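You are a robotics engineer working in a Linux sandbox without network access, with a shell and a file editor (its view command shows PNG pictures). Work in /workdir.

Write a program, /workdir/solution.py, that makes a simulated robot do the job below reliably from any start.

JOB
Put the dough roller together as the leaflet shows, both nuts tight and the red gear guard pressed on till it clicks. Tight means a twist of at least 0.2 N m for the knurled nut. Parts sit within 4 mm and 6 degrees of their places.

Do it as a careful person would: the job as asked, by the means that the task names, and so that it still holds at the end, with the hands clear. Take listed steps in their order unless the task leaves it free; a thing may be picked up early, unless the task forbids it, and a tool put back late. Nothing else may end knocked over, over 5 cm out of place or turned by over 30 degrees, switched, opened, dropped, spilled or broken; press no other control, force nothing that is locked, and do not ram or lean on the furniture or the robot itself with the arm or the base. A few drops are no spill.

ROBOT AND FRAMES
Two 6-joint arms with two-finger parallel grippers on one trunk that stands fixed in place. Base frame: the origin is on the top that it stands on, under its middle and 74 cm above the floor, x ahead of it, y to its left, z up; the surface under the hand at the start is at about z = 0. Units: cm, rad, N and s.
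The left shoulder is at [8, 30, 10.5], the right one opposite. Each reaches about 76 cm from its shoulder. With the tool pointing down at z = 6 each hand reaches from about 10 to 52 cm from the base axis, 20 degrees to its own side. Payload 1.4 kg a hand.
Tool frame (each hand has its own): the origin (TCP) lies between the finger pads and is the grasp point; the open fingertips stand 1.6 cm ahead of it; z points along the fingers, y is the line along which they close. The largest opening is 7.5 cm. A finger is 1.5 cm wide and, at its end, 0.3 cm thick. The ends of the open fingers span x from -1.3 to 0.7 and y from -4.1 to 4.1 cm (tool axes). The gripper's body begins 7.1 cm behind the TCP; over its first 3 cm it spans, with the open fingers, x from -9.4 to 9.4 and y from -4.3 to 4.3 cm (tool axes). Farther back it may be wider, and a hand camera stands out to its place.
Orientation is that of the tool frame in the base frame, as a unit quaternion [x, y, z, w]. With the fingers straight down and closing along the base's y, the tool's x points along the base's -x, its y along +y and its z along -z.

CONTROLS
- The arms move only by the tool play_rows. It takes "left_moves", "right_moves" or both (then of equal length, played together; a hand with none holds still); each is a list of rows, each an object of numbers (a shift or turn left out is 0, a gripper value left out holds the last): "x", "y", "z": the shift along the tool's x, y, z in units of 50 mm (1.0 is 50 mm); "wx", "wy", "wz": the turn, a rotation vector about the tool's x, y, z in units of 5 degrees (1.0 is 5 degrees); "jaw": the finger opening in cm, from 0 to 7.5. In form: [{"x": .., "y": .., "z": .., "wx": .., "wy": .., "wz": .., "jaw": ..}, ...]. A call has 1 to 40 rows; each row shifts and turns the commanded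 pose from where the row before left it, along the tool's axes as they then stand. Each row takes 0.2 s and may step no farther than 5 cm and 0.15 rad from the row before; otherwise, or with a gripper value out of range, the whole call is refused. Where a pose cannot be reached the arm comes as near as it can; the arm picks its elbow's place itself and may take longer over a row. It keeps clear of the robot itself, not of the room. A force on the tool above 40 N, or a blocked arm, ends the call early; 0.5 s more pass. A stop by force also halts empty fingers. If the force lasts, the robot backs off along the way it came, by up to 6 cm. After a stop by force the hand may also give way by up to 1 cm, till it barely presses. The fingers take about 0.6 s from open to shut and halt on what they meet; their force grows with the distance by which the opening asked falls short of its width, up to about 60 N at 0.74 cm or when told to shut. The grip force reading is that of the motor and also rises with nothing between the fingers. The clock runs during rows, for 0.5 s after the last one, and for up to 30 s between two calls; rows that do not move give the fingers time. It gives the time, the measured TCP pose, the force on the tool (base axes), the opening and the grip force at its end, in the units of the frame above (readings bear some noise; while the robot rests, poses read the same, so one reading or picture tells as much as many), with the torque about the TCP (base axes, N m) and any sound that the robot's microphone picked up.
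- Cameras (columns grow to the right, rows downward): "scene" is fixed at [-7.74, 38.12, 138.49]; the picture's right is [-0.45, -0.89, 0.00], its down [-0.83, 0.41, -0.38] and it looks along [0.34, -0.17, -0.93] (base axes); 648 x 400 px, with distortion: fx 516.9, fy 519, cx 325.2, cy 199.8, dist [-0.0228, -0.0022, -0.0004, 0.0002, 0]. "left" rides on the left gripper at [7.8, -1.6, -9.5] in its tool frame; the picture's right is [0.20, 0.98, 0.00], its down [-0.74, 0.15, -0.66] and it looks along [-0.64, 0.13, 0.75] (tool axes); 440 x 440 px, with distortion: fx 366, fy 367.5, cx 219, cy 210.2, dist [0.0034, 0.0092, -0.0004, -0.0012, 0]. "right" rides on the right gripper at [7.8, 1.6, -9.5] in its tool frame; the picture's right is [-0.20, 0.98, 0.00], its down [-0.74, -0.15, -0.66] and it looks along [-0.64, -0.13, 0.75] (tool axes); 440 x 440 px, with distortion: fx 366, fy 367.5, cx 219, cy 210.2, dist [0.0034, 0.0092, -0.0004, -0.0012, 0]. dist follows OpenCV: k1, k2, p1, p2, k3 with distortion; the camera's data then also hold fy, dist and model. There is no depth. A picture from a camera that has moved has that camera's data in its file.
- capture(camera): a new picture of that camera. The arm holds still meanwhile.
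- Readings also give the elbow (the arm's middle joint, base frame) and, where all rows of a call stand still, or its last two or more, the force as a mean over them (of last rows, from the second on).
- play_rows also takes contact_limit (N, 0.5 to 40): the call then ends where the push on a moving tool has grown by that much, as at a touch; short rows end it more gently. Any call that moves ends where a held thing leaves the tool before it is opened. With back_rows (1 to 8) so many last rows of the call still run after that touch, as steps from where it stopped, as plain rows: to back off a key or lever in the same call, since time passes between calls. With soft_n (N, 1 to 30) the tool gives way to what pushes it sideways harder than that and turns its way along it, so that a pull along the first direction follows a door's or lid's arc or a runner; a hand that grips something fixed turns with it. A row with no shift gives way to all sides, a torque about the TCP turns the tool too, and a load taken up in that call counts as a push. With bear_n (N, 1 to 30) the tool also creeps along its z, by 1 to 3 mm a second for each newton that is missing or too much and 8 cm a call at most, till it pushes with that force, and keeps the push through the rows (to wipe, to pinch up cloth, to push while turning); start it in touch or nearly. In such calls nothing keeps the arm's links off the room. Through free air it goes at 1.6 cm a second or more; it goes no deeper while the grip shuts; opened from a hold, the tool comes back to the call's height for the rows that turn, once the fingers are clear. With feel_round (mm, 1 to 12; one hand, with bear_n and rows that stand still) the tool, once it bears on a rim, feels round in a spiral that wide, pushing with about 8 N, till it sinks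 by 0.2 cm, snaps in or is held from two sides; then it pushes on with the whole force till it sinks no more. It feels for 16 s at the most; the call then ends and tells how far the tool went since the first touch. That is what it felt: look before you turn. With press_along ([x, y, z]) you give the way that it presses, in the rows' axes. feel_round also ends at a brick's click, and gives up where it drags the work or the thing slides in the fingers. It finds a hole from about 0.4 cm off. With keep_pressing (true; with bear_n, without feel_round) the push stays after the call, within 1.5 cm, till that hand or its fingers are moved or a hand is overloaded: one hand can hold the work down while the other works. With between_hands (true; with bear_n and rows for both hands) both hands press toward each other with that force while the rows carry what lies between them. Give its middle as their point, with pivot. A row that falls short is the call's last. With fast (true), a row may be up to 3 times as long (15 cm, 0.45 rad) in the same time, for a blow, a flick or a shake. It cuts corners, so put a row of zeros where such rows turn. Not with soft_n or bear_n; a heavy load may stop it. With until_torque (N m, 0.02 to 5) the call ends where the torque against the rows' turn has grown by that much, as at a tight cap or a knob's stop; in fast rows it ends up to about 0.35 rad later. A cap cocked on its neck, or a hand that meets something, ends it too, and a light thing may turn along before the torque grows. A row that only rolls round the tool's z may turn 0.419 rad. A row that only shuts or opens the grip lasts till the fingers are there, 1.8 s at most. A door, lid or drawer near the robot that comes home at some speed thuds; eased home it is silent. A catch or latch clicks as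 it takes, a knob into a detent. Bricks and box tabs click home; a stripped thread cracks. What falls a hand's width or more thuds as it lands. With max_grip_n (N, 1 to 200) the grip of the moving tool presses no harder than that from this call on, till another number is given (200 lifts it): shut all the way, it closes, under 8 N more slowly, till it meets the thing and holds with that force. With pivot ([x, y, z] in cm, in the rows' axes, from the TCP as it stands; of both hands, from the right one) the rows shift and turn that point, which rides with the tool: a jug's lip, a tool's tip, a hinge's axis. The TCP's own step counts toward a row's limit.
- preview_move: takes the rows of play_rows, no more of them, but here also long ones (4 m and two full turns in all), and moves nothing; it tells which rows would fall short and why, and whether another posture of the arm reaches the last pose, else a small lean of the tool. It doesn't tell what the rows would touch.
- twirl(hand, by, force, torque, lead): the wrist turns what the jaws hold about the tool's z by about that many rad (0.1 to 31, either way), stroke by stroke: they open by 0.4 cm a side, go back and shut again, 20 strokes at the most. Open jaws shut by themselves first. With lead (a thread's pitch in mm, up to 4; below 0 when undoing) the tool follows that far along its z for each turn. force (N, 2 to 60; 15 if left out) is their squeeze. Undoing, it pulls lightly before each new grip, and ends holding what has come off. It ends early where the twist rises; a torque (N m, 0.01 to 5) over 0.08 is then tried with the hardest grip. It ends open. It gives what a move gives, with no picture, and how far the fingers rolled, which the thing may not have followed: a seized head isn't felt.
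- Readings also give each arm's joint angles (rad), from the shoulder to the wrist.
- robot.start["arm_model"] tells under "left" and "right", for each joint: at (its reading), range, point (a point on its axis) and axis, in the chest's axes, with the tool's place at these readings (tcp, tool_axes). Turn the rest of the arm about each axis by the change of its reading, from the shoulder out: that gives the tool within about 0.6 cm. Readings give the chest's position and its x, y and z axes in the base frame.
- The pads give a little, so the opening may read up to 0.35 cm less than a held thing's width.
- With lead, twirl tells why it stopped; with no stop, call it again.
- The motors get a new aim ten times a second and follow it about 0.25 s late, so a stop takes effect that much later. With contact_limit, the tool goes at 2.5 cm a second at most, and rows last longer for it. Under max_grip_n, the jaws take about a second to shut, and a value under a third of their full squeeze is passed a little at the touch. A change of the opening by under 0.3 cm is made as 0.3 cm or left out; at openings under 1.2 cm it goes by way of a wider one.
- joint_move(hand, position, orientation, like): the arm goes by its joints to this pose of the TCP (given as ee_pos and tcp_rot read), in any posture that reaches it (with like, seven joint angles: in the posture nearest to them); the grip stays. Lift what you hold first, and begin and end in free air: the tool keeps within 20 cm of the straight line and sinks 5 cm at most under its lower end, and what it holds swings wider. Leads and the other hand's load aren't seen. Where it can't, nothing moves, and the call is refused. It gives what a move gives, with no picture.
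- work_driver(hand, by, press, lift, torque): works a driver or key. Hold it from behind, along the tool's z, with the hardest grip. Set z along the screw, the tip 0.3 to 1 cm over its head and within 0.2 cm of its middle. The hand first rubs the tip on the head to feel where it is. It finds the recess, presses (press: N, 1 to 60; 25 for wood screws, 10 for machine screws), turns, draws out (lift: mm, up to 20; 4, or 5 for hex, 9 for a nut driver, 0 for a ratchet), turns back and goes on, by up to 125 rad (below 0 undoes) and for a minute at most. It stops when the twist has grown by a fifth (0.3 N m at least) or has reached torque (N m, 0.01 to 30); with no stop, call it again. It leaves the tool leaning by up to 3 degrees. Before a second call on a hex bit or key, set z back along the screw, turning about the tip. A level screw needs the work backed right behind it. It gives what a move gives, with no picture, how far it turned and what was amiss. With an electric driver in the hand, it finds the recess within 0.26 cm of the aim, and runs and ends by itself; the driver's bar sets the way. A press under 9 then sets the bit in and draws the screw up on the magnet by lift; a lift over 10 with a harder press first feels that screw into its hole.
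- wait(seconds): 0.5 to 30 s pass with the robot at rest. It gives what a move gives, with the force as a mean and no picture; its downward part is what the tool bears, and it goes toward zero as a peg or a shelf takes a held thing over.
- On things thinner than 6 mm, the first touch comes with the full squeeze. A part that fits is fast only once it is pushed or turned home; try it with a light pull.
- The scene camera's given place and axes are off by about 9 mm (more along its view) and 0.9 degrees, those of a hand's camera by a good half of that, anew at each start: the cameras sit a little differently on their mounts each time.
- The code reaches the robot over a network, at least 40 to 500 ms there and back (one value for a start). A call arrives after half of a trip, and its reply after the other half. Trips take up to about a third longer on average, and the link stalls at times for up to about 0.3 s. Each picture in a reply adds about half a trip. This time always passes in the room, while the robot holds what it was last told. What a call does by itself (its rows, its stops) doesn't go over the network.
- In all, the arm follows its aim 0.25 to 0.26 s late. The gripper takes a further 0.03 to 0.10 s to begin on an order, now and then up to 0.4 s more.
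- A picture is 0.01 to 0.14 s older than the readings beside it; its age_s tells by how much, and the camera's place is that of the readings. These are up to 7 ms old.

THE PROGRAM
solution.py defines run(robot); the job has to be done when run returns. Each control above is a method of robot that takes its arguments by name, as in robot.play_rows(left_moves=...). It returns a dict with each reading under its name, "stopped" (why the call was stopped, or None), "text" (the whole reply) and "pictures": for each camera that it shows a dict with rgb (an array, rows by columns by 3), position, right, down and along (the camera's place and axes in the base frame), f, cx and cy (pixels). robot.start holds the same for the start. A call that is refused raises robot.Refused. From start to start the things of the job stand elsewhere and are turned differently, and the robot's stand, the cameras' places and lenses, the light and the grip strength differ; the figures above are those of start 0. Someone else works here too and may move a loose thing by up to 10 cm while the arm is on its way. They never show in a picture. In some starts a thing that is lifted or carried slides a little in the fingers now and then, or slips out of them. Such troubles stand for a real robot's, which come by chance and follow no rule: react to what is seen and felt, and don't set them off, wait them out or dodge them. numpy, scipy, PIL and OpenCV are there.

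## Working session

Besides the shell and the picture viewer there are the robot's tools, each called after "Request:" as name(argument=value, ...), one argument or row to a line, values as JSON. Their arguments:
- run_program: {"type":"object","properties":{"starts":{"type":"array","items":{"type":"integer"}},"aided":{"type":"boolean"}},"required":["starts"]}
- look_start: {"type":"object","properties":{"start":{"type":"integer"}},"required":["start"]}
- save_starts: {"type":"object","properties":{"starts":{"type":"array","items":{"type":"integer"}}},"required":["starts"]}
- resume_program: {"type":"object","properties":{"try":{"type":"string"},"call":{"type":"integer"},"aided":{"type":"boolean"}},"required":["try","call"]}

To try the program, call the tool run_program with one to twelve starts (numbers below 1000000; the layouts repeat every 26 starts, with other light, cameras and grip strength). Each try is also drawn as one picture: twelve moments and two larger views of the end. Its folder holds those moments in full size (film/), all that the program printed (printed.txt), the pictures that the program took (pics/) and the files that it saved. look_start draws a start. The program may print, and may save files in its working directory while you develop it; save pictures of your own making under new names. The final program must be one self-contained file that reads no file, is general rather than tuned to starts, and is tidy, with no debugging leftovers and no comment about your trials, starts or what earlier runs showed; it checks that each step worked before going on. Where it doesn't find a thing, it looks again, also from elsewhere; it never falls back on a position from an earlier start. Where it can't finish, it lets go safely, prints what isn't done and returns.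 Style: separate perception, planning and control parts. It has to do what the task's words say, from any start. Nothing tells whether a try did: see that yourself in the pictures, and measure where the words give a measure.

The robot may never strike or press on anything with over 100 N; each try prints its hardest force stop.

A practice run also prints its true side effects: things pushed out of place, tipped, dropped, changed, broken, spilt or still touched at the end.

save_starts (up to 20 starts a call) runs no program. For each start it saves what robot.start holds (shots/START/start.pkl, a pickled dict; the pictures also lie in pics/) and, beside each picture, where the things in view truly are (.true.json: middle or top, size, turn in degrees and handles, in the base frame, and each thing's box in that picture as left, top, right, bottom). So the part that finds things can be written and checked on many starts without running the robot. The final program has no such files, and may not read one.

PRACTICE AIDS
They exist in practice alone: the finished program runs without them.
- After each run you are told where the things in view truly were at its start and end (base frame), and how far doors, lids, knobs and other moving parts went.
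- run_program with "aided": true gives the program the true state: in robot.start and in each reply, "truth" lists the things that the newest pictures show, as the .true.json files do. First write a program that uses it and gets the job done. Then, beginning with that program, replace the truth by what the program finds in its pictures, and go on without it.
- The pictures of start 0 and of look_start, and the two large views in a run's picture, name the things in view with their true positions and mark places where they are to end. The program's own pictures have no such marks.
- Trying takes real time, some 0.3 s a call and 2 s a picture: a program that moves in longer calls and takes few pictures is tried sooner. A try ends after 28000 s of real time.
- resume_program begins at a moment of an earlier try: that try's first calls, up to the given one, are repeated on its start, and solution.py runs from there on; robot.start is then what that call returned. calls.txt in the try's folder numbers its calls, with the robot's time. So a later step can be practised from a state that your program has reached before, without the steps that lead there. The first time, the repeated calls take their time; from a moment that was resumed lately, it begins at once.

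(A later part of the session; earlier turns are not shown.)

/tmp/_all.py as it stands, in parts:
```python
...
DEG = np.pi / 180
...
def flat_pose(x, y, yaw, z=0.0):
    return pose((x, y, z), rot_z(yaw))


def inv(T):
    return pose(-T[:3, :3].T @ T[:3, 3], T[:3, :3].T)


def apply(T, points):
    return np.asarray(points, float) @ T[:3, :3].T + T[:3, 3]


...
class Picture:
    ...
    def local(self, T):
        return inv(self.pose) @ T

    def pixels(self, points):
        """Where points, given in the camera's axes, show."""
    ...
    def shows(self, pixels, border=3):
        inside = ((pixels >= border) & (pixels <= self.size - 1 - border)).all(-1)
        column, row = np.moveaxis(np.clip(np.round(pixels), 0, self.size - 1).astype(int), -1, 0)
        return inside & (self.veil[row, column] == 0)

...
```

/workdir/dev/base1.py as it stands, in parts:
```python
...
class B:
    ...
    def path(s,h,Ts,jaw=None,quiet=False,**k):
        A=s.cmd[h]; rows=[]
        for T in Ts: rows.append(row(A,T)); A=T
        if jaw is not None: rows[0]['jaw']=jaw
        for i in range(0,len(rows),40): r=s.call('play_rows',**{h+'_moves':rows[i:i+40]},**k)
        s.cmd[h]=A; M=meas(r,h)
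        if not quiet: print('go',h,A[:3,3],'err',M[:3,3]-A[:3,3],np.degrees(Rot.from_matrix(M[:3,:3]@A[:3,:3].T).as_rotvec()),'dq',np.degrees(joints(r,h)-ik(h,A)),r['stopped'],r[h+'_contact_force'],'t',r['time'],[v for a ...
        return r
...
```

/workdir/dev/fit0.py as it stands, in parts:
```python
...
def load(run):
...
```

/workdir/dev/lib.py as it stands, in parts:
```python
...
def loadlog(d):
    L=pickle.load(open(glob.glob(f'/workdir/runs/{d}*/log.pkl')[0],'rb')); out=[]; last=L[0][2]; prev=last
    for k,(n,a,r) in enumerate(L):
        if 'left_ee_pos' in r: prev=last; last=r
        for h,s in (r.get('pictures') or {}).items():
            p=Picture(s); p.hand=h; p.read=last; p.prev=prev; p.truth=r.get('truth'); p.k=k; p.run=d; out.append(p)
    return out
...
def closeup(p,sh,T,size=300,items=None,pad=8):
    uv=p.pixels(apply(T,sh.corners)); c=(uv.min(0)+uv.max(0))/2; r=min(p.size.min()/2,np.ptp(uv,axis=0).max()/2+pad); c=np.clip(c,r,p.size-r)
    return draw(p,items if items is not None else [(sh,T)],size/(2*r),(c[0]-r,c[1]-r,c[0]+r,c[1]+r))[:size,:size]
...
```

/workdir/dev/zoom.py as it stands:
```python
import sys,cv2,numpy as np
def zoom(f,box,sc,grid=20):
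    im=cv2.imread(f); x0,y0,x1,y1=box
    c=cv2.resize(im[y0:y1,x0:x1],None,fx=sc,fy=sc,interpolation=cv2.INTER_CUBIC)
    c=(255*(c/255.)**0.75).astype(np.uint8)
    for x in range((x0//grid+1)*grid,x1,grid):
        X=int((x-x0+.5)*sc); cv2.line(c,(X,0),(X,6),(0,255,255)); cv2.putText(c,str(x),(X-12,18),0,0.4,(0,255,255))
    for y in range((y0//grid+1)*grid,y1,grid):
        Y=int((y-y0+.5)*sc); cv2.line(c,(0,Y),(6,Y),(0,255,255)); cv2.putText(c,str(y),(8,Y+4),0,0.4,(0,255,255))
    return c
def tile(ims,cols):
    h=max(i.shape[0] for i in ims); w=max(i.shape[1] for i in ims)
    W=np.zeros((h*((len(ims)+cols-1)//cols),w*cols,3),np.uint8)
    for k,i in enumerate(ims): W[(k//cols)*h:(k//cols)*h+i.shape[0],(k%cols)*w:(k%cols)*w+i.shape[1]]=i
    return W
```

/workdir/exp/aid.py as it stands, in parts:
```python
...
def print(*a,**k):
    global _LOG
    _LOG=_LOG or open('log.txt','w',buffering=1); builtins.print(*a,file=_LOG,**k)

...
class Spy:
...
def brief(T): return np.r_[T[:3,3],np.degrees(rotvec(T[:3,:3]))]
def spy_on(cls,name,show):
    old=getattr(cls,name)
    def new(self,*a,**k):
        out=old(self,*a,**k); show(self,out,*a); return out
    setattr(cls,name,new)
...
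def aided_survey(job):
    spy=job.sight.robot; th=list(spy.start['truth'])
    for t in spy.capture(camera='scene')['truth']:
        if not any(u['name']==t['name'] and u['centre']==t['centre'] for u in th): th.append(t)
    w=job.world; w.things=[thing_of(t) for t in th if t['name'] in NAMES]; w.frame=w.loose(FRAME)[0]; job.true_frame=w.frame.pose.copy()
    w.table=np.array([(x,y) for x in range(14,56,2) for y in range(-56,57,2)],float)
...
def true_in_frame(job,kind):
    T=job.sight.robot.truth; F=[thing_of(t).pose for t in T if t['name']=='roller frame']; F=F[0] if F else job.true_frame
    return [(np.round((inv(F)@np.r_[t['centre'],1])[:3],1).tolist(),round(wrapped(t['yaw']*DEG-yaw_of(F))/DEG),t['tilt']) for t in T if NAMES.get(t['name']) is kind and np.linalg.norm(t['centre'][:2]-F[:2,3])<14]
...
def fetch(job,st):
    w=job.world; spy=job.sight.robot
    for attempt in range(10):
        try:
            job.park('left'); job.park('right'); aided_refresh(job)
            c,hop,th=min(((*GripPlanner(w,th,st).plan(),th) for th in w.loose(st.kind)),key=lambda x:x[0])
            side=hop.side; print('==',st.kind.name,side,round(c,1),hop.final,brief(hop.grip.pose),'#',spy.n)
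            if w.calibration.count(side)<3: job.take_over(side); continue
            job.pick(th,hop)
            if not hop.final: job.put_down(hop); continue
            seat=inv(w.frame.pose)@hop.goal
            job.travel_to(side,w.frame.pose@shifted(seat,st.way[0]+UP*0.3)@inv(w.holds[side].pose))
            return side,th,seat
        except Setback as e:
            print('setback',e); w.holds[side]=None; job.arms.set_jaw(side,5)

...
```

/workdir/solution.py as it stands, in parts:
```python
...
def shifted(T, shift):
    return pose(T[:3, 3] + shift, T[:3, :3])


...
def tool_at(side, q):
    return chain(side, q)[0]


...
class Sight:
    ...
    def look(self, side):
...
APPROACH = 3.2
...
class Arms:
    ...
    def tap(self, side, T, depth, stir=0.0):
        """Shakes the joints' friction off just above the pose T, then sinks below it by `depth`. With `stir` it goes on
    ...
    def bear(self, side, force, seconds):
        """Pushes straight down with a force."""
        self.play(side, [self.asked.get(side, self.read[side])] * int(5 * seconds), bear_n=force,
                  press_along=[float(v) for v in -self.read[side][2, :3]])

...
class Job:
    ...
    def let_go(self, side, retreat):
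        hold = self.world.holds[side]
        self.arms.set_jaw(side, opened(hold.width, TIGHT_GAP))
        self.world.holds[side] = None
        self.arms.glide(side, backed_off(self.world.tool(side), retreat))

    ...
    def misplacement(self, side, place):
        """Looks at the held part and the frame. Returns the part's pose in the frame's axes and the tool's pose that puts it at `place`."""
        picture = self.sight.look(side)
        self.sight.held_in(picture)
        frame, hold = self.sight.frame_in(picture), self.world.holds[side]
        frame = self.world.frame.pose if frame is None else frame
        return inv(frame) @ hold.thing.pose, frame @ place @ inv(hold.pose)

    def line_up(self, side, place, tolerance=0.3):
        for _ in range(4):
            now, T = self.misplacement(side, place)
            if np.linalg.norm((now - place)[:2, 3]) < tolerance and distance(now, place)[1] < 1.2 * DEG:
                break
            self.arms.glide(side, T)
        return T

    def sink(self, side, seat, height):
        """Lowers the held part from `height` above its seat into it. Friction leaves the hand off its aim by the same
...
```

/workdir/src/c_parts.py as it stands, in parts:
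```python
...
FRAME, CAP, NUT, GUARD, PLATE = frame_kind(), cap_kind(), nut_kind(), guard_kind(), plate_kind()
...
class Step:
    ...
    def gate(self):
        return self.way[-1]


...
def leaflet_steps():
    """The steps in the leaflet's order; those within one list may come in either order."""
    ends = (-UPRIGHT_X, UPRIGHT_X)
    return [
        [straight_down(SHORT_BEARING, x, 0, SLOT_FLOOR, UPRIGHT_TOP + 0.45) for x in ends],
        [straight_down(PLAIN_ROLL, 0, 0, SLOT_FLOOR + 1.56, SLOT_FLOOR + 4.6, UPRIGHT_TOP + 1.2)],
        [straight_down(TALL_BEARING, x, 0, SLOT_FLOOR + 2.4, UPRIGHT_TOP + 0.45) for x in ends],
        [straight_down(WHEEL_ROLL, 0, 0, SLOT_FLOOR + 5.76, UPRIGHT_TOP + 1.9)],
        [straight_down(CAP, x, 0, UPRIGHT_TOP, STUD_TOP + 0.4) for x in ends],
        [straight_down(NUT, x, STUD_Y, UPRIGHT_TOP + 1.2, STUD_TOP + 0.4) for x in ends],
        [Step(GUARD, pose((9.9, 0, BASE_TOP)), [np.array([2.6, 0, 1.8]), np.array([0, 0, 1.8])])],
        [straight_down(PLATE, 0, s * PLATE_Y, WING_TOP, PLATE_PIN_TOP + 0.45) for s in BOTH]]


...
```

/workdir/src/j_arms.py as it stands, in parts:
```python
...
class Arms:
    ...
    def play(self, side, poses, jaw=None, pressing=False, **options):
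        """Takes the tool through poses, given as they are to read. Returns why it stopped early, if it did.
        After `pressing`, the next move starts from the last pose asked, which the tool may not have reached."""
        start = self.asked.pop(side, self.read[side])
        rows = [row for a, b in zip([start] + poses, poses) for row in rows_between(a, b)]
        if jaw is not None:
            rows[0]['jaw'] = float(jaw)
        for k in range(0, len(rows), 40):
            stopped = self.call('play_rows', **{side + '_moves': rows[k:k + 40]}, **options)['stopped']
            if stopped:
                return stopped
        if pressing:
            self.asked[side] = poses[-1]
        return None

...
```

```bash
cd /workdir; grep -v "max_grip_n\|thing nut" runs/021_start15/log.txt | sed 's/frame \[.*//; s/.press_along.: [^]]*\]//; s/play_rows //'| cut -c1-230 
```

```text
== nut left 0.2 True [  0.16   0.     2.07 179.32   0.   -15.69] # 363
  #369 {'contact_limit': 12}  [32.87, 49.8, 2.27] F [0.1, 0.4, 0.5] M [-0.01, 0.02, 0.04] o 4.51 
  #372 held 0.84 [   0.35    0.01    1.83 -179.08    0.31   16.22]
  #374 held 0.79 [   0.34    0.01    1.83 -179.07    0.31   16.23]
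  #374 off [-0.38  0.25  0.44  0.76  0.88  0.01] 
  #376 held 0.79 [   0.32    0.01    1.85 -179.11    0.3    16.07]
  #376 off [ 0.   -0.15  0.03 -0.55  0.3  -0.17] 
  #378 held 0.79 [   0.33    0.01    1.85 -179.09    0.31   15.92]
  #378 off [ 0.05  0.06 -0.01  0.36 -0.11  0.11] 
  #386 {'until_torque': 0.33}  [33.08, 21.55, 14.94] F [1.2, 0.1, 0.0] M [-0.17, -0.22, 0.08] o 2.55 
  #387 {'until_torque': 0.33}  [33.12, 21.6, 14.99] F [3.8, -0.7, 1.6] M [-0.02, -0.02, 0.06] o 2.55 
  #394 {'until_torque': 0.33}  [32.99, 21.4, 14.94] F [2.3, -1.1, 1.8] M [-0.07, 0.06, 0.02] o 2.55 
  #395 {'until_torque': 0.33}  [33.02, 21.52, 14.97] F [1.8, -2.0, 2.1] M [-0.03, -0.05, 0.02] o 2.55 
  #402 {'until_torque': 0.33}  [33.04, 21.51, 14.94] F [2.0, -0.6, 1.0] M [-0.07, 0.02, 0.05] o 2.59 
  #403 {'until_torque': 0.33}  [33.06, 21.6, 14.96] F [2.6, -0.4, 0.6] M [-0.03, 0.05, 0.04] o 2.59 
  #410 {'until_torque': 0.33}  [33.01, 21.51, 14.85] F [0.2, 0.6, 0.4] M [-0.19, -0.22, 0.05] o 2.59 
  #411 {'until_torque': 0.33}  [33.03, 21.58, 14.88] F [-1.0, -0.7, 0.7] M [-0.28, -0.42, 0.11] o 2.59 
  #418 {'until_torque': 0.33}  [32.99, 21.47, 14.74] F [-3.5, 1.7, 0.1] M [-0.29, -0.24, 0.09] o 2.62 
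  #419 {'until_torque': 0.33}  [33.02, 21.51, 14.79] F [0.9, 0.4, 1.1] M [-0.21, -0.25, 0.06] o 2.62 
  #426 {'until_torque': 0.33}  [32.95, 21.38, 14.62] F [2.5, -1.6, 0.7] M [-0.01, 0.06, 0.08] o 2.59 
  #427 {'until_torque': 0.33}  [32.94, 21.37, 14.65] F [1.4, 0.6, 0.1] M [-0.25, 0.0, 0.06] o 2.59 
  #434 {'until_torque': 0.33}  [33.08, 21.54, 14.62] F [1.2, -0.5, 1.0] M [0.01, -0.07, 0.07] o 2.55 
  #435 {'until_torque': 0.33}  [33.08, 21.5, 14.65] F [0.6, 0.8, 0.6] M [-0.24, -0.17, 0.07] o 2.55 
  #442 {'until_torque': 0.33}  [32.99, 21.46, 14.52] F [0.8, -0.2, 0.6] M [-0.23, -0.26, 0.14] o 2.55 
  #443 {'until_torque': 0.33}  [33.01, 21.45, 14.59] F [1.7, -1.6, 0.9] M [-0.06, 0.13, 0.01] o 2.55 
  #450 {'until_torque': 0.33} STOP:stopped in row 31 (left hand): the torque grew by the amount asked [32.98, 21.66, 14.26] F [-0.1, 0.0, -1.3] M [-0.01, 0.23, -0.01] o 2.55 
  #456 {'until_torque': 0.33} STOP:stopped in row 3 (left hand): the torque grew by the amount asked [33.25, 21.82, 14.91] F [1.1, -0.6, 1.8] M [0.06, 0.18, 0.0] o 2.55 
TRUE [([-7.1, -2.5, 13.2], -123, 0), ([7.1, -2.5, 13.2], -86, 0)]
SAVED 459
== guard left 1.3 True [  0.76   0.    12.12 179.32   0.   -15.69] # 461
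  #463 thing guard 0.85 [  17.74   54.54    0.46    0.52    1.84 -159.08]
  #465 thing guard 0.84 [  17.79   54.5     0.46    0.62    1.91 -159.21]
  #467 {'contact_limit': 12}  [18.55, 55.04, 12.67] F [1.9, 2.8, 1.8] M [-0.02, 0.03, -0.01] o 7.35 
  #470 held 0.84 [  1.45   0.04  11.92 179.     0.13 -16.25]
SAVED 471
  #472 held 0.83 [  1.47   0.04  11.87 178.96  -0.2  -16.24]
  #472 off [ 0.19  0.08  0.57 -0.    0.22 -0.1 ] 
  #473 held 0.83 [  1.47   0.04  11.87 178.94  -0.26 -16.23]
  #473 off [ 2.8   0.07  0.57 -0.03  0.23 -0.07] 
  #474 {}  [35.42, 18.16, 15.17] F [0.8, -0.5, 1.2] M [0.0, 0.01, 0.06] o 5.53 
  #475 held 0.83 [  1.49   0.04  11.88 178.92  -0.21 -16.44]
  #475 off [ 0.03 -0.31 -0.17 -0.72  0.06 -0.16] 
  #476 {}  [35.45, 18.16, 15.26] F [0.1, -0.3, -1.5] M [-0.04, -0.02, -0.01] o 5.53 
  #477 held 0.82 [  1.51   0.04  11.89 178.93  -0.07 -16.67]
  #477 off [ 0.03 -0.13 -0.11 -0.39 -0.23 -0.2 ] 
SAVED 477
  #478 {}  [35.35, 18.09, 15.06] F [1.2, 0.0, 7.5] M [0.05, 0.24, 0.02] o 5.53 
  #479 held 0.83 [  1.49   0.04  11.87 178.94  -0.16 -16.38]
  #479 off [ 0.11 -0.1   1.55  0.63 -0.17  0.17] 
  TRUE [([9.9, -0.1, 8.8], 0, 1)]
  #480 {'bear_n': 8, }  [35.24, 18.11, 15.03] F [0.6, -0.3, 9.6] M [0.05, 0.26, -0.01] o 5.53 
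  #481 held 0.83 [  1.49   0.04  11.87 178.93  -0.18 -16.37]
  #481 off [ 0.11 -0.1   1.55  1.05 -0.3   0.09] 
  TRUE [([9.9, -0.1, 8.8], 0, 1)]
  #482 {'bear_n': 16, }  [35.05, 18.16, 14.98] F [0.2, 0.0, 17.5] M [0.17, 0.49, -0.04] o 5.53 
  #483 held 0.83 [  1.49   0.04  11.87 178.92  -0.17 -16.39]
  #483 off [ 0.13 -0.09  1.59  2.16 -0.72 -0.27] 
  TRUE [([9.9, -0.2, 8.8], 0, 2)]
  #484 {'bear_n': 26, }  [34.64, 18.27, 14.71] F [-1.2, 2.1, 25.1] M [0.28, 0.77, -0.06] o 5.53 
  #485 held 0.83 [  1.49   0.04  11.87 178.91  -0.36 -16.42]
  #485 off [ 0.14 -0.08  1.63  3.76 -1.29 -0.66] 
  TRUE [([9.8, -0.5, 8.8], -1, 4)]
  #486 {}  [34.99, 18.17, 11.21] F [-2.4, -0.4, 2.6] M [0.06, -0.01, -0.06] o 6.44 
  #487 {}  [35.47, 18.08, 14.63] F [-1.8, -0.6, -3.4] M [-0.03, -0.08, 0.0] o 6.44 
  TRUE [([9.8, -0.2, 8.7], 1, 2)]
SAVED 488
== plate left 1.6 True [ -5.6    1.44   2.44 116.4  116.4  -20.53] # 490
setback the left arm fell short
  #495 {}  [38.59, -10.2, 12.12] F [-0.1, 0.3, -2.6] M [-0.43, -0.35, -0.04] o 4.97 {'left hand out of reach, approached as far as the arm can': 'row 4 (row 4: joint 4 at its end (1 is at the shoulder); short by 2.2 cm and 0.052 r
  #496 {}  [41.81, -5.31, 13.71] F [5.4, -5.1, 1.4] M [-0.28, -0.31, -0.02] o 4.97 {'left hand out of reach, approached as far as the arm can': 'row 3 (row 3: joint 4 at its end (1 is at the shoulder); short by 1.1 cm and 0.035 ra
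  #497 {}  [44.43, 1.22, 15.59] F [-1.1, 1.3, -3.0] M [-0.29, -0.35, -0.02] o 4.97 {'left hand out of reach, approached as far as the arm can': 'row 4 (row 4: joint 4 at its end (1 is at the shoulder); short by 3.3 cm and 0.087 ra
setback the left arm fell short
  #499 {}  [46.63, 15.96, 19.57] F [1.6, -0.6, 0.5] M [-0.06, -0.22, 0.0] o 4.97 {'left hand out of reach, approached as far as the arm can': 'row 6 (row 6: joint 4 at its end (1 is at the shoulder); short by 1.1 cm and 0.035 rad)
== plate left 1.6 True [ -5.6    1.44   2.44 116.4  116.4  -20.53] # 502
setback the left arm fell short
  #507 {}  [36.76, -7.26, 11.43] F [-6.9, 7.6, -5.6] M [-0.37, -0.26, -0.05] o 4.97 {'left hand out of reach, approached as far as the arm can': 'row 4 (row 4: joint 4 at its end (1 is at the shoulder); short by 2.3 cm and 0.07 ra
  #508 {}  [41.24, 0.42, 14.22] F [-4.1, 2.1, -3.1] M [-0.23, -0.23, -0.03] o 4.97 {'left hand out of reach, approached as far as the arm can': 'row 4 (row 4: joint 4 at its end (1 is at the shoulder); short by 1.2 cm and 0.035 ra
  #509 {}  [42.81, 28.36, 22.13] F [0.6, -1.0, -1.6] M [-0.02, -0.16, -0.01] o 4.97 {'left hand out of reach, approached as far as the arm can': 'row 11 (row 11: joint 4 at its end (1 is at the shoulder); short by 2.1 cm and 0.07 
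setback the left arm fell short
== plate left 1.6 True [ -5.6    1.44   2.44 116.4  116.4  -20.53] # 513
setback the left arm fell short
  #518 {}  [32.33, -14.49, 8.94] F [1.5, -2.9, -0.2] M [-0.45, -0.23, -0.02] o 4.97 {'left hand out of reach, approached as far as the arm can': 'row 1 (row 1: joint 4 at its end (1 is at the shoulder); short by 1.3 cm and 0.035 r
  #519 {}  [38.92, -6.46, 11.96] F [-2.6, 2.7, -2.7] M [-0.34, -0.33, -0.02] o 4.97 {'left hand out of reach, approached as far as the arm can': 'row 5 (row 5: joint 4 at its end (1 is at the shoulder); short by 3.4 cm and 0.087 r
  #520 {}  [42.62, 0.45, 14.54] F [-7.9, 4.7, -4.6] M [-0.26, -0.35, -0.01] o 4.97 {'left hand out of reach, approached as far as the arm can': 'row 4 (row 4: joint 4 at its end (1 is at the shoulder); short by 2.2 cm and 0.07 rad
setback the left arm fell short
  #522 {}  [45.34, 15.2, 18.55] F [4.8, -1.9, 1.9] M [-0.05, -0.17, -0.02] o 4.97 {'left hand out of reach, approached as far as the arm can': 'row 6 (row 6: joint 4 at its end (1 is at the shoulder); short by 1.1 cm and 0.035 rad
== plate left 1.6 True [ -5.6    1.44   2.44 116.4  116.4  -20.53] # 525
setback the left arm fell short
  #530 {}  [32.02, -14.09, 9.69] F [-2.0, 3.4, -2.9] M [-0.48, -0.3, -0.01] o 4.97 {'left hand out of reach, approached as far as the arm can': 'row 1 (row 1: joint 4 at its end (1 is at the shoulder); short by 1.2 cm and 0.035 ra
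  #531 {}  [38.67, -5.29, 12.31] F [1.2, -1.4, -0.2] M [-0.25, -0.24, 0.01] o 4.97 {'left hand out of reach, approached as far as the arm can': 'row 5 (row 5: joint 4 at its end (1 is at the shoulder); short by 2.3 cm and 0.052 ra
  #532 {}  [44.51, 8.77, 16.64] F [-3.7, 1.2, -3.9] M [-0.21, -0.24, -0.02] o 4.97 {'left hand out of reach, approached as far as the arm can': 'row 6 (row 6: joint 4 at its end (1 is at the shoulder); short by 1.1 cm and 0.035 ra
setback the left arm fell short
  #534 {}  [45.27, 20.8, 19.9] F [1.6, -1.5, 0.5] M [-0.05, -0.15, -0.03] o 4.97 {'left hand out of reach, approached as far as the arm can': 'row 5 (row 5: joint 4 at its end (1 is at the shoulder); short by 1.1 cm and 0.035 rad)
== plate left 1.6 True [ -5.6    1.44   2.44 116.4  116.4  -20.53] # 537
setback the left arm fell short
  #542 {}  [37.79, -5.56, 11.9] F [-1.0, 1.6, -1.8] M [-0.22, -0.2, -0.02] o 4.97 {'left hand out of reach, approached as far as the arm can': 'row 5 (row 5: joint 4 at its end (1 is at the shoulder); short by 3.3 cm and 0.087 rad
  #543 {}  [41.82, 1.34, 14.39] F [3.3, -2.0, 1.7] M [-0.2, -0.21, -0.02] o 4.97 {'left hand out of reach, approached as far as the arm can': 'row 4 (row 4: joint 4 at its end (1 is at the shoulder); short by 2.2 cm and 0.07 rad)'
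  #544 {}  [43.99, 24.81, 21.08] F [0.2, -0.6, 0.2] M [-0.03, -0.09, 0.0] o 4.97 {'left hand out of reach, approached as far as the arm can': 'row 9 (row 9: joint 4 at its end (1 is at the shoulder); short by 1.0 cm and 0.035 rad)
setback the left arm fell short
Traceback (most recent call last):
  File "solution.py", line 1710, in run
    side,th,seat=fetch(job,st); save(job); job.sink(side,seat,st.gate[2])
    ^^^^^^^^^^^^
TypeError: cannot unpack non-iterable NoneType object
```

```bash
cd /workdir && ls runs/021_start15/pics | grep png | tr '\n' ' ' | cut -c1-900; F=($(ls runs/021_start15/pics/*left.png)); n=${#F[@]}; python - <<'EOF'
import cv2,glob,numpy as np,sys
sys.path.insert(0,'/workdir/dev'); from zoom import tile
F=sorted(glob.glob('/workdir/runs/021_start15/pics/*left.png')); print(len(F))
I=[cv2.imread(f)[::-1,::-1] for f in F[18:30]]
cv2.imwrite('/tmp/m.png',tile([(255*(I[k]/255)**.7).astype(np.uint8) for k in (0,2,3,5,7,8,11)],4))
EOF
```

```text
408_left.png 412_scene.png 414_left.png 416_left.png 421_left.png 423_left.png 425_left.png 427_left.png 434_left.png 442_left.png 451_left.png 459_left.png 468_left.png 476_left.png 485_left.png 493_left.png 501_left.png 508_left.png 513_left.png 515_scene.png 517_left.png 519_left.png 524_left.png 526_left.png 527_left.png 529_left.png 531_left.png 533_left.png 535_left.png 537_left.png 539_left.png 542_left.png 544_scene.png 556_scene.png 567_scene.png 579_scene.png 591_scene.png 
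30
```

View /tmp/m.png

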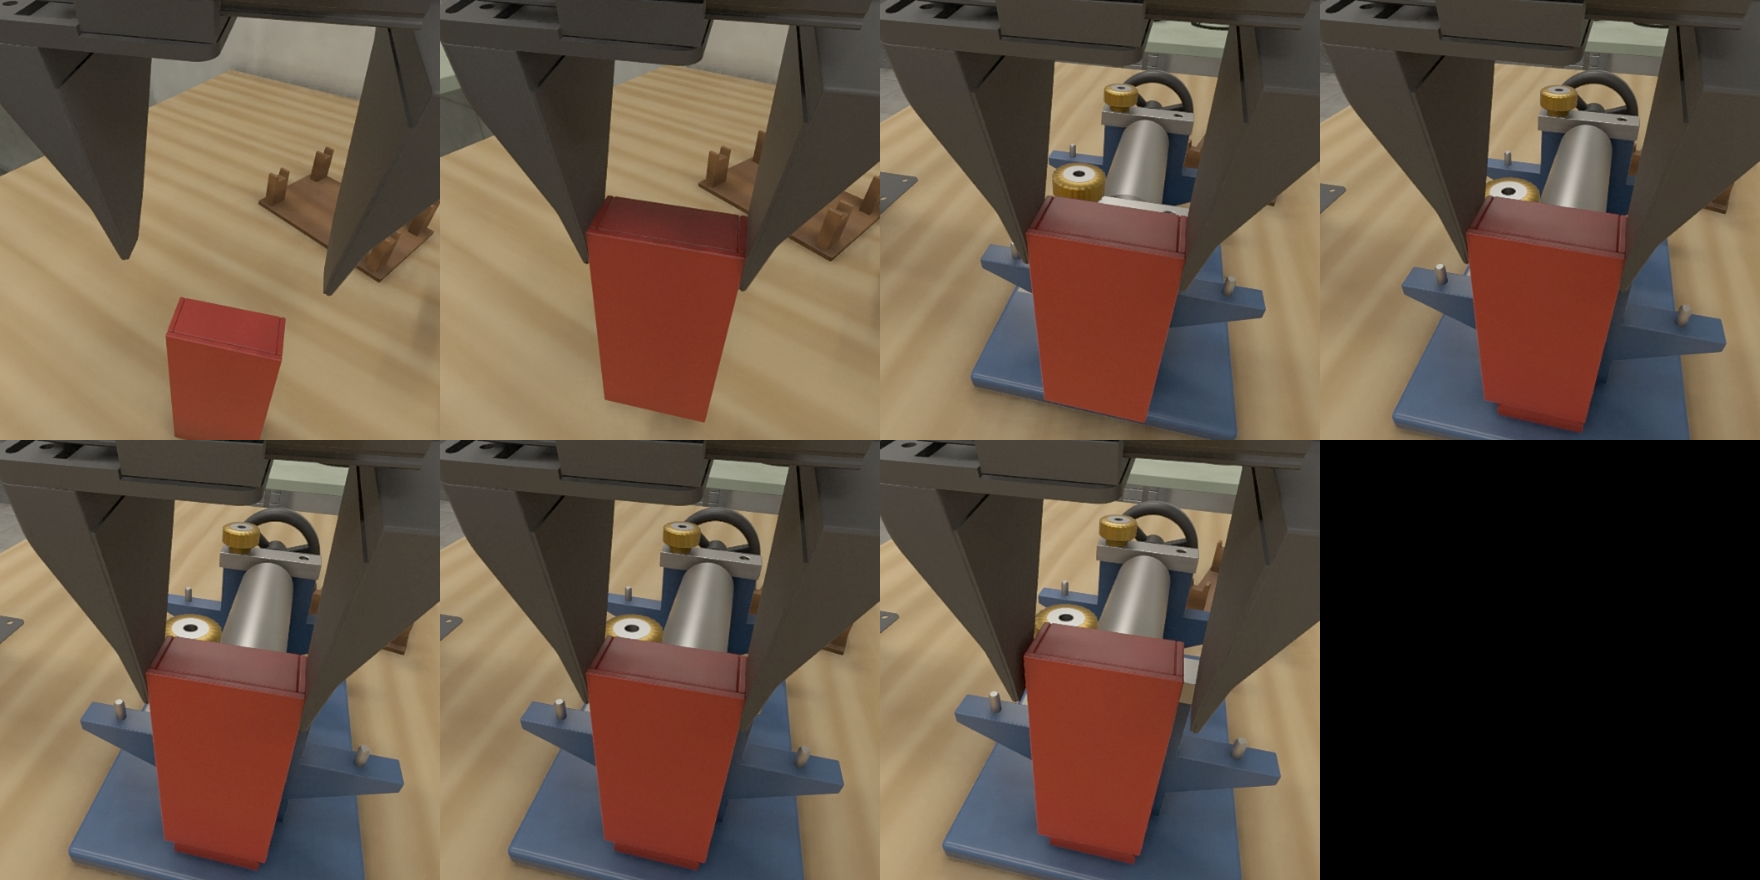

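```bash
cd /workdir/dev && cat > n4.py <<'EOF'
from lib import *
V=pickle.load(open('/tmp/partviews.pkl','rb'))['gear guard']; ims=[]
for run in ('008','011_start28','011_start33','011_start35','011_start38','011_start42','011_start49','011_start50','011_start57'):
  for p in loadlog(run):
    if p.hand=='scene' or not p.truth: continue
    for t in p.truth:
        if t['name']=='gear guard':
            T=p.local(flat_pose(*t['centre'][:2],t['yaw']*DEG)); eye=inv(T)[:3,3]; uv=p.pixels(apply(T,GUARD.shape.corners))
            if eye[0]<-6 and p.shows(uv,0).all() and uv[:,1].max()<330: ims.append((np.linalg.norm(eye),closeup(p,GUARD.shape,T,380,items=[],pad=25)[::-1,::-1],eye.round(0)))
ims.sort(key=lambda x:x[0]); print([i[2] for i in ims]); cv2.imwrite('/tmp/m.png',tile([i[1] for i in ims[:4]],4))
EOF
python n4.py; ls ../runs | head -12; ls /workdir/*.png /tmp/*.png | head -30
```

```text
[array([-20.,   0.,  11.]), array([-15.,  14.,  11.]), array([-13., -10.,  19.]), array([-12.,  11.,  20.]), array([-16.,   0.,  19.]), array([-9., -6., 27.]), array([-41.,  -5.,  28.]), array([-47.,   2.,  27.]), array([-49.,   7.,  24.]), array([-52.,  -1.,  22.]), array([-57., -16.,  21.])]
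003_start0
004_start0
005_start0
006_start0
007_start0
008_start21
009_start3
010_start0
010_start2
010_start5
011_start28
011_start33
/tmp/a.png
/tmp/b.png
/tmp/c.png
/tmp/m.png
/tmp/m0.png
/tmp/m1.png
/tmp/m2.pngls: cannot access '/workdir/*.png': No such file or directory
```

View /tmp/m.png

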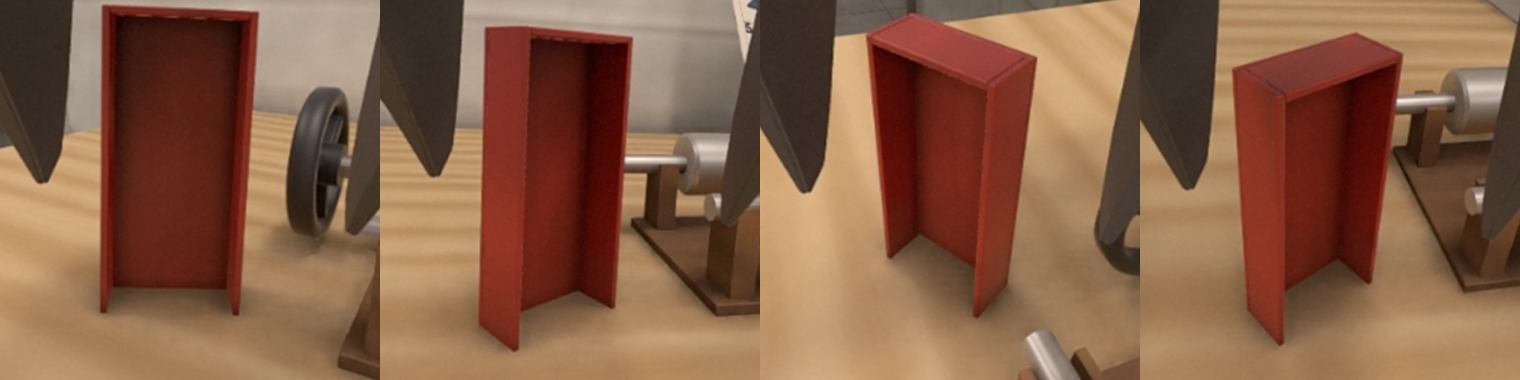

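```bash
cd /workdir && sed -i 's/pose((9.9, 0, BASE_TOP))/pose((10.3, 0, BASE_TOP))/' src/c_parts.py && cat > exp/e17.py <<'EOF'
def show_follow(A,out,side,postures,*a): print('   follow',side,len(postures),'goal',np.degrees(postures[-1]).round(1),'err',np.degrees(A.world.postures[side]-postures[-1]).round(1),'cart',brief(inv(tool_at(side,postures[-1]))@A.read[side]))
spy_on(Arms,'follow',show_follow)
def run(robot):
    spy=Spy(robot); job=Job(spy); w=job.world; A=job.arms
    try:
        aided_survey(job)
        st=FLAT[10]; side,th,seat=fetch(job,st); spy.loud=True
        job.line_up(side,shifted(seat,st.way[0])); T=job.line_up(side,shifted(seat,st.gate))
        A.tap(side,T,1.3); now,T=job.misplacement(side,seat); print('  TRUE',true_in_frame(job,GUARD))
        for f in (8,16,26):
            A.bear(side,f,2.4); r=A.reply; job.misplacement(side,seat); print('  TRUE',true_in_frame(job,GUARD))
            if r.get('heard'): break
        w.seated[st]=th; job.let_go(side,APPROACH+1); job.sight.look(side); print('  TRUE',true_in_frame(job,GUARD)); spy.loud=False
        for st in FLAT[11:]:
            side,th,seat=fetch(job,st); job.sink(side,seat,st.gate[2])
            w.seated[st]=th; job.let_go(side,APPROACH); job.sight.look(side); print('  TRUE',true_in_frame(job,st.kind))
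    except Exception: print(traceback.format_exc())
EOF
sed -i 's/for attempt in range(10):/for attempt in range(5):/' exp/aid.py; cat src/*.py exp/aid.py exp/e17.py > solution.py
```

```text
(no output)
```

Request:
run_program(
  starts=[15,0],
  aided=true,
)

```text
start 15: the program ran to its end; ended at 202 s after 97 calls; force stops 2, the hardest at 40 N; side effects: none; picture: runs/022_start15/film.png
truly, at the start (base frame, cm): roller frame middle [35.8, 28.1, 6.9], turned -91.0 degrees; short bearing middle [49.6, 18.3, 1.2], turned 85.0 degrees; tall bearing middle [16.2, -3.6, 2.1], turned 177.0 degrees; bearing cap middle [19.5, 15.3, 0.6], turned 4.0 degrees; short bearing middle [27.7, 8.9, 1.2], turned -82.0 degrees; tall bearing middle [22.7, 5.1, 2.1], turned 13.0 degrees; bearing cap middle [23.7, -14.9, 0.6], turned 136.0 degrees; plain roll middle [43.5, 54.8, 4.6], turned -107.0 degrees; handwheel roll middle [52.8, 54.3, 4.6], turned -107.0 degrees; feed plate middle [37.5, -16.9, 0.9], turned 157.0 degrees; feed plate middle [54.1, -6.1, 2.1], turned -76.0 degrees; knurled nut middle [34.4, 53.4, 0.9], turned -3.0 degrees; knurled nut middle [32.7, 48.5, 0.9], turned -89.0 degrees; gear guard middle [19.3, 53.8, 6.0], turned -160.0 degrees; rolling pin middle [66.6, -33.0, 2.8], turned 0.0 degrees; roll rest middle [48.2, 54.4, 2.4], turned -107.0 degrees
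truly, at the end (base frame, cm): roller frame middle [35.8, 28.1, 6.9], turned -91.0 degrees; short bearing middle [49.6, 18.3, 1.2], turned 85.0 degrees; tall bearing middle [16.2, -3.6, 2.1], turned 177.0 degrees; bearing cap middle [19.5, 15.3, 0.6], turned 4.0 degrees; short bearing middle [27.7, 8.9, 1.2], turned -82.0 degrees; tall bearing middle [22.7, 5.1, 2.1], turned 13.0 degrees; bearing cap middle [23.7, -14.9, 0.6], turned 136.0 degrees; plain roll middle [43.5, 54.8, 4.6], turned -107.0 degrees; handwheel roll middle [52.8, 54.3, 4.6], turned -107.0 degrees; feed plate middle [29.3, 29.5, 8.3], turned -90.0 degrees; feed plate middle [54.8, -7.3, 1.7], turned -76.0 degrees; knurled nut middle [34.4, 53.4, 0.9], turned -3.0 degrees; knurled nut middle [32.7, 48.5, 0.9], turned -89.0 degrees; gear guard middle [35.7, 19.2, 7.4], turned -90.0 degrees; plate rest middle [47.2, -2.9, 0.6], turned -113.0 degrees; rolling pin middle [66.6, -33.0, 2.8], turned 0.0 degrees

start 0: the program ran to its end; ended at 308 s after 144 calls; force stops 0; side effects: roller feed0 is still touched; picture: runs/022_start0/film.png
truly, at the start (base frame, cm): roller frame middle [27.2, 17.2, 6.9], turned 6.0 degrees; short bearing middle [44.7, 8.1, 1.2], turned 172.0 degrees; tall bearing middle [12.9, -16.4, 2.1], turned 131.0 degrees; bearing cap middle [31.6, -13.8, 0.6], turned 146.0 degrees; short bearing middle [36.9, -27.8, 1.2], turned 112.0 degrees; tall bearing middle [38.7, -19.5, 2.1], turned 130.0 degrees; bearing cap middle [28.9, -0.5, 0.6], turned 78.0 degrees; plain roll middle [44.7, 39.1, 4.6], turned -78.0 degrees; handwheel roll middle [53.0, 43.2, 4.6], turned -78.0 degrees; feed plate middle [60.1, -13.0, 0.9], turned -74.0 degrees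; feed plate middle [56.2, 12.6, 0.9], turned 168.0 degrees; knurled nut middle [17.9, 0.3, 0.9], turned -168.0 degrees; knurled nut middle [24.3, 39.5, 0.9], turned -46.0 degrees; gear guard middle [20.7, 52.4, 6.0], turned -96.0 degrees; roll rest middle [49.0, 41.1, 2.4], turned -78.0 degrees; plate rest middle [48.4, -10.3, 0.6], turned -85.0 degrees
truly, at the end (base frame, cm): roller frame middle [27.1, 17.2, 6.9], turned 6.0 degrees; short bearing middle [44.7, 8.1, 1.2], turned 172.0 degrees; tall bearing middle [12.9, -16.4, 2.1], turned 131.0 degrees; bearing cap middle [31.6, -13.8, 0.6], turned 146.0 degrees; short bearing middle [36.9, -27.8, 1.2], turned 112.0 degrees; tall bearing middle [38.7, -19.5, 2.1], turned 130.0 degrees; bearing cap middle [28.9, -0.5, 0.6], turned 78.0 degrees; plain roll middle [44.7, 39.1, 4.6], turned -78.0 degrees; handwheel roll middle [53.0, 43.2, 4.6], turned -78.0 degrees; feed plate middle [25.4, 24.5, 9.5], turned 7.0 degrees; feed plate middle [26.5, 10.4, 8.3], turned 6.0 degrees; knurled nut middle [17.9, 0.3, 0.9], turned -168.0 degrees; gear guard middle [36.0, 18.1, 7.4], turned 6.0 degrees; roll rest middle [49.0, 41.1, 2.4], turned -78.0 degrees
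```

```bash
cd /workdir; grep -v " held " runs/022_start15/log.txt | sed 's/frame \[.*//; s/.press_along.: [^]]*\]//; s/play_rows //; s/hand out of reach, approached as far as the arm can//; s/(1 is at the shoulder)//; s/  */ /g'| cut -c1-200 | head -60
```

```text
 follow left 2 goal [-55. -18.3 93.5 79.9 90. 0. ] err [-0.1 0.3 -0.2 -0.1 -0.1 -0.3] cart [-0.15 0.05 0.08 0.05 -0. 0.23]
 follow right 1 goal [-55. -18.3 93.5 79.9 90. 0. ] err [-0.3 0.5 -0.5 0.4 -0.5 -0.8] cart [-0.07 -0.01 0.01 -0.43 0.41 -0.57]
== guard left 0.5 True [ 0.07 0. 9.64 180. 0. 0. ] # 4
 follow left 1 goal [-45.8 -30.6 121.6 79.6 43.9 29.3] err [ 0.5 0.1 -0.3 0.7 0.4 0.6] cart [ 0.25 0.03 -0.01 -0.65 0.47 -0.58]
 follow left 1 goal [-32.9 -24.8 124.8 59.8 50.1 25. ] err [-0.6 0.2 -0.4 -0.6 -0.6 0.3] cart [-0.44 -0.25 -0.14 0.77 -0.73 -0.16]
 follow left 1 goal [-19.5 -30.6 122.3 60. 65.9 65.2] err [-0.4 0.3 0.5 -0.3 -0.3 -1.1] cart [-0.15 0.25 0.25 -0.24 0.25 0.6 ]
 follow left 1 goal [-55. -18.3 93.5 79.9 90. 0. ] err [ 0.5 -0.3 -0.3 0.4 0.4 0.6] cart [ 0.06 -0.12 -0.26 -0.19 -0.22 -0.14]
== guard left 0.1 True [ 0.07 0. 11.24 180. 0. 0. ] # 12
 follow left 1 goal [-55.5 6.9 83.3 84.2 87.8 -36.4] err [-0.3 -0. -0.5 0. 0.2 -0.2] cart [ 0. 0.27 -0.2 -0.5 -0.24 -0.05]
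 #14 thing guard 0.85 [ 17.88 54.55 0.35 0.38 1.07 -159.22]
 follow left 1 goal [-58.4 6.2 92.3 77.1 87.9 -38.4] err [ 0. 1. -0.5 0.5 -0.1 -0. ] cart [-0.06 0. 0.24 0.7 0.66 0.02]
 #16 thing guard 0.84 [ 17.82 54.56 0.35 0.51 1.16 -159.17]
 #18 {'contact_limit': 12} [18.97, 55.4, 11.72] F [1.7, -0.3, 0.7] M [-0.03, -0.01, 0.02] o 7.49 
 follow left 2 goal [ 17.6 6.1 92.5 77.9 87.7 106.2] err [ 0.1 -0.2 -0.1 -0.1 0.2 0.3] cart [ 0.05 -0.09 -0.12 0.43 -0.06 -0.19]
 #23 off [ 0.37 0.45 -0.35 0.81 -0.1 -0.16] 
 #24 {} [35.32, 15.87, 15.49] F [-4.2, 1.2, -2.6] M [0.02, -0.09, 0.05] o 5.49 
 #25 off [ 0.1 -0.27 -0.28 -0.39 -0.03 -0.42] 
 #26 off [ 2.69 -0.26 -0.28 -0.39 -0.04 -0.4 ] 
 #27 {} [35.7, 18.47, 15.73] F [1.0, 0.0, -1.2] M [-0.02, -0.04, 0.02] o 5.49 
 #28 off [ 0.28 -0.05 -0. -0.58 -0.24 -0.24] 
 #29 {} [35.58, 18.85, 14.72] F [0.5, 1.0, 0.1] M [-0.01, 0.0, -0.04] o 5.49 
 #30 off [-0.12 -0.02 0.87 0.39 -0.44 0.17] 
 TRUE [([10.2, 0.1, 8.1], 1, 1)]
 #31 {'bear_n': 8, } [35.37, 18.93, 14.08] F [-1.7, 0.2, 6.5] M [0.19, 0.16, 0.01] o 5.49 
 #32 off [-0.09 0.04 0.27 1.48 -0.71 0.25] 
 TRUE [([10.2, -0.0, 7.5], 1, 2)]
 #33 {'bear_n': 16, } [35.33, 18.86, 13.97] F [3.5, 0.5, 17.1] M [0.44, 1.22, -0.25] o 5.49 {'heard': 'snap'}
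 #34 off [-0.08 0.04 0.2 1.6 -0.71 0.22] 
 TRUE [([10.2, -0.0, 7.4], 1, 2)]
 #35 {} [35.47, 18.85, 12.26] F [1.5, 0.4, 1.5] M [0.0, 0.05, -0.01] o 6.4 
 #36 {} [35.36, 18.62, 15.85] F [-3.0, 1.3, -3.5] M [-0.03, -0.06, -0.01] o 6.4 
 TRUE [([10.2, 0.1, 7.4], 1, 0)]
 follow left 2 goal [-55. -18.3 93.5 79.9 90. 0. ] err [-0.1 0.3 -0.6 0. 0.1 0. ] cart [-0.24 0.07 -0.11 -0.14 -0.31 -0.15]
== plate left 1.3 True [ -5.6 0.44 2.44 116.4 116.4 -20.53] # 39
 follow left 1 goal [ 57.8 55.1 30.1 77.4 70.9 -53.4] err [-0.5 -1. 2. -1. 0.2 0.3] cart [ 0.48 0.15 -0.13 -0.26 0.2 -0.74]
 follow left 1 goal [ 57.8 55.1 30.1 77.4 70.9 -53.4] err [ 0.1 1. -2. 0.9 -0.2 -0.1] cart [-0.2 0.02 0.11 0.14 -0.14 0.21]
 #42 thing plate 0.78 [ 36.73 -17.09 0.9 -1.44 0.29 -22.18]
 follow left 1 goal [ 58.1 56.2 34.7 72.7 69.8 -53. ] err [ 0.4 -0.2 1.3 -0.3 0.3 -0.1] cart [ 0.19 -0.4 0.43 0.61 0.72 0.11]
 #44 thing plate 0.75 [ 36.59 -16.87 0.84 -1.52 0.15 -22.08]
 #46 {'contact_limit': 12} [31.54, -15.92, 3.49] F [-4.0, 5.0, -1.7] M [-0.02, -0.02, -0.01] o 2.2 
 follow left 3 goal [ 15.6 -19.2 122. 54.3 92.3 13.6] err [ 0.5 -0.2 -0.1 0.5 -0.3 0.2] cart [ 0.2 -0.23 -0.14 0.37 0.32 0.25]
 #51 off [ 0.37 -0.35 0.29 -0.49 0.07 -0.75] 
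 #53 off [-0.09 -0.15 -0.03 -0.45 0.21 0.4 ] 
 #55 off [-0.09 -0.16 0.25 0.63 -0.12 0.41] 
 TRUE [([-0.0, -6.5, 8.3], 1, 0)]
 follow left 2 goal [-55. -18.3 93.5 79.9 90. 0. ] err [-0.3 0.2 0.1 0.1 -0.1 -0.3] cart [ 0.05 0.12 0.1 -0.05 0.37 0.05]
== plate left 2.8 True [ -5.6 -0.71 2.42 -110.4 110.4 29.58] # 60
 follow left 1 goal [ 37.4 53.3 33.3 66.5 110.6 47.4] err [-0.3 1.2 -2.9 1.1 0.1 -0.4] cart [-0.53 -0.01 -0. 0.09 -0.42 -0.02]
 follow left 1 goal [ 37.4 53.3 33.3 66.5 110.6 47.4] err [ 0.2 -0.5 2.1 -0.7 0.2 -0. ] cart [ 0.56 0.19 0.29 -0.58 0.44 0.51]
 #63 thing plate 0.46 [ 53. -5.59 1.75 0.81 1.28 -80.33]
 follow left 1 goal [ 37.5 61. 24.9 70.2 109.3 41.9] err [ 0.1 -1.5 0.7 -1.7 0.4 0.4] cart [-1.01 -0.42 -0.88 1.28 -2.01 -1.17]
 #65 thing plate 0.24 [ 53. -5.59 1.75 0.81 1.28 -80.33]
setback the plate is not where it was
 follow left 1 goal [-55. -18.3 93.5 79.9 90. 0. ] err [ 1.6 0.4 -0.9 0.6 1.3 1. ] cart [-0.14 -0.33 -0.21 -0.58 0.03 0.48]
== plate left 2.8 True [ -5.6 -0.71 2.42 -110.4 110.4 29.58] # 68
 follow left 1 goal [ 37.4 53.3 33.3 66.5 110.6 47.4] err [ 0. -0.5 -0.3 0.3 -0.2 0.1] cart [-0.23 -0.09 -0.54 0.47 -0.15 -0.26]
 #70 thing plate 0.48 [ 54.03 -5.26 1. -1.53 1.21 -82.04]
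 follow left 1 goal [ 35.4 63.9 21.1 70.2 105.9 39. ] err [ 0.3 -2.3 4.5 -2.3 0.4 0.1] cart [ 0.23 -0.06 -0.13 -0.14 -0.25 0.16]
 #72 {} STOP:stopped in row 4 (left hand): the force on the tool passed its limit at 40 N (the readings are from after the stop) [52.7, -0.84, 5.8] F [4.2, -3.2, 0.4] M [0.01, 0.02, -0.01] o 2.2 
 follow left 2 goal [ 35.4 63.9 21.1 70.2 105.9 39. ] err [ 0. -1.5 5. -1.5 0.2 0.1] cart [ 0.92 0.54 0.65 -1.35 1.35 0.44]
```

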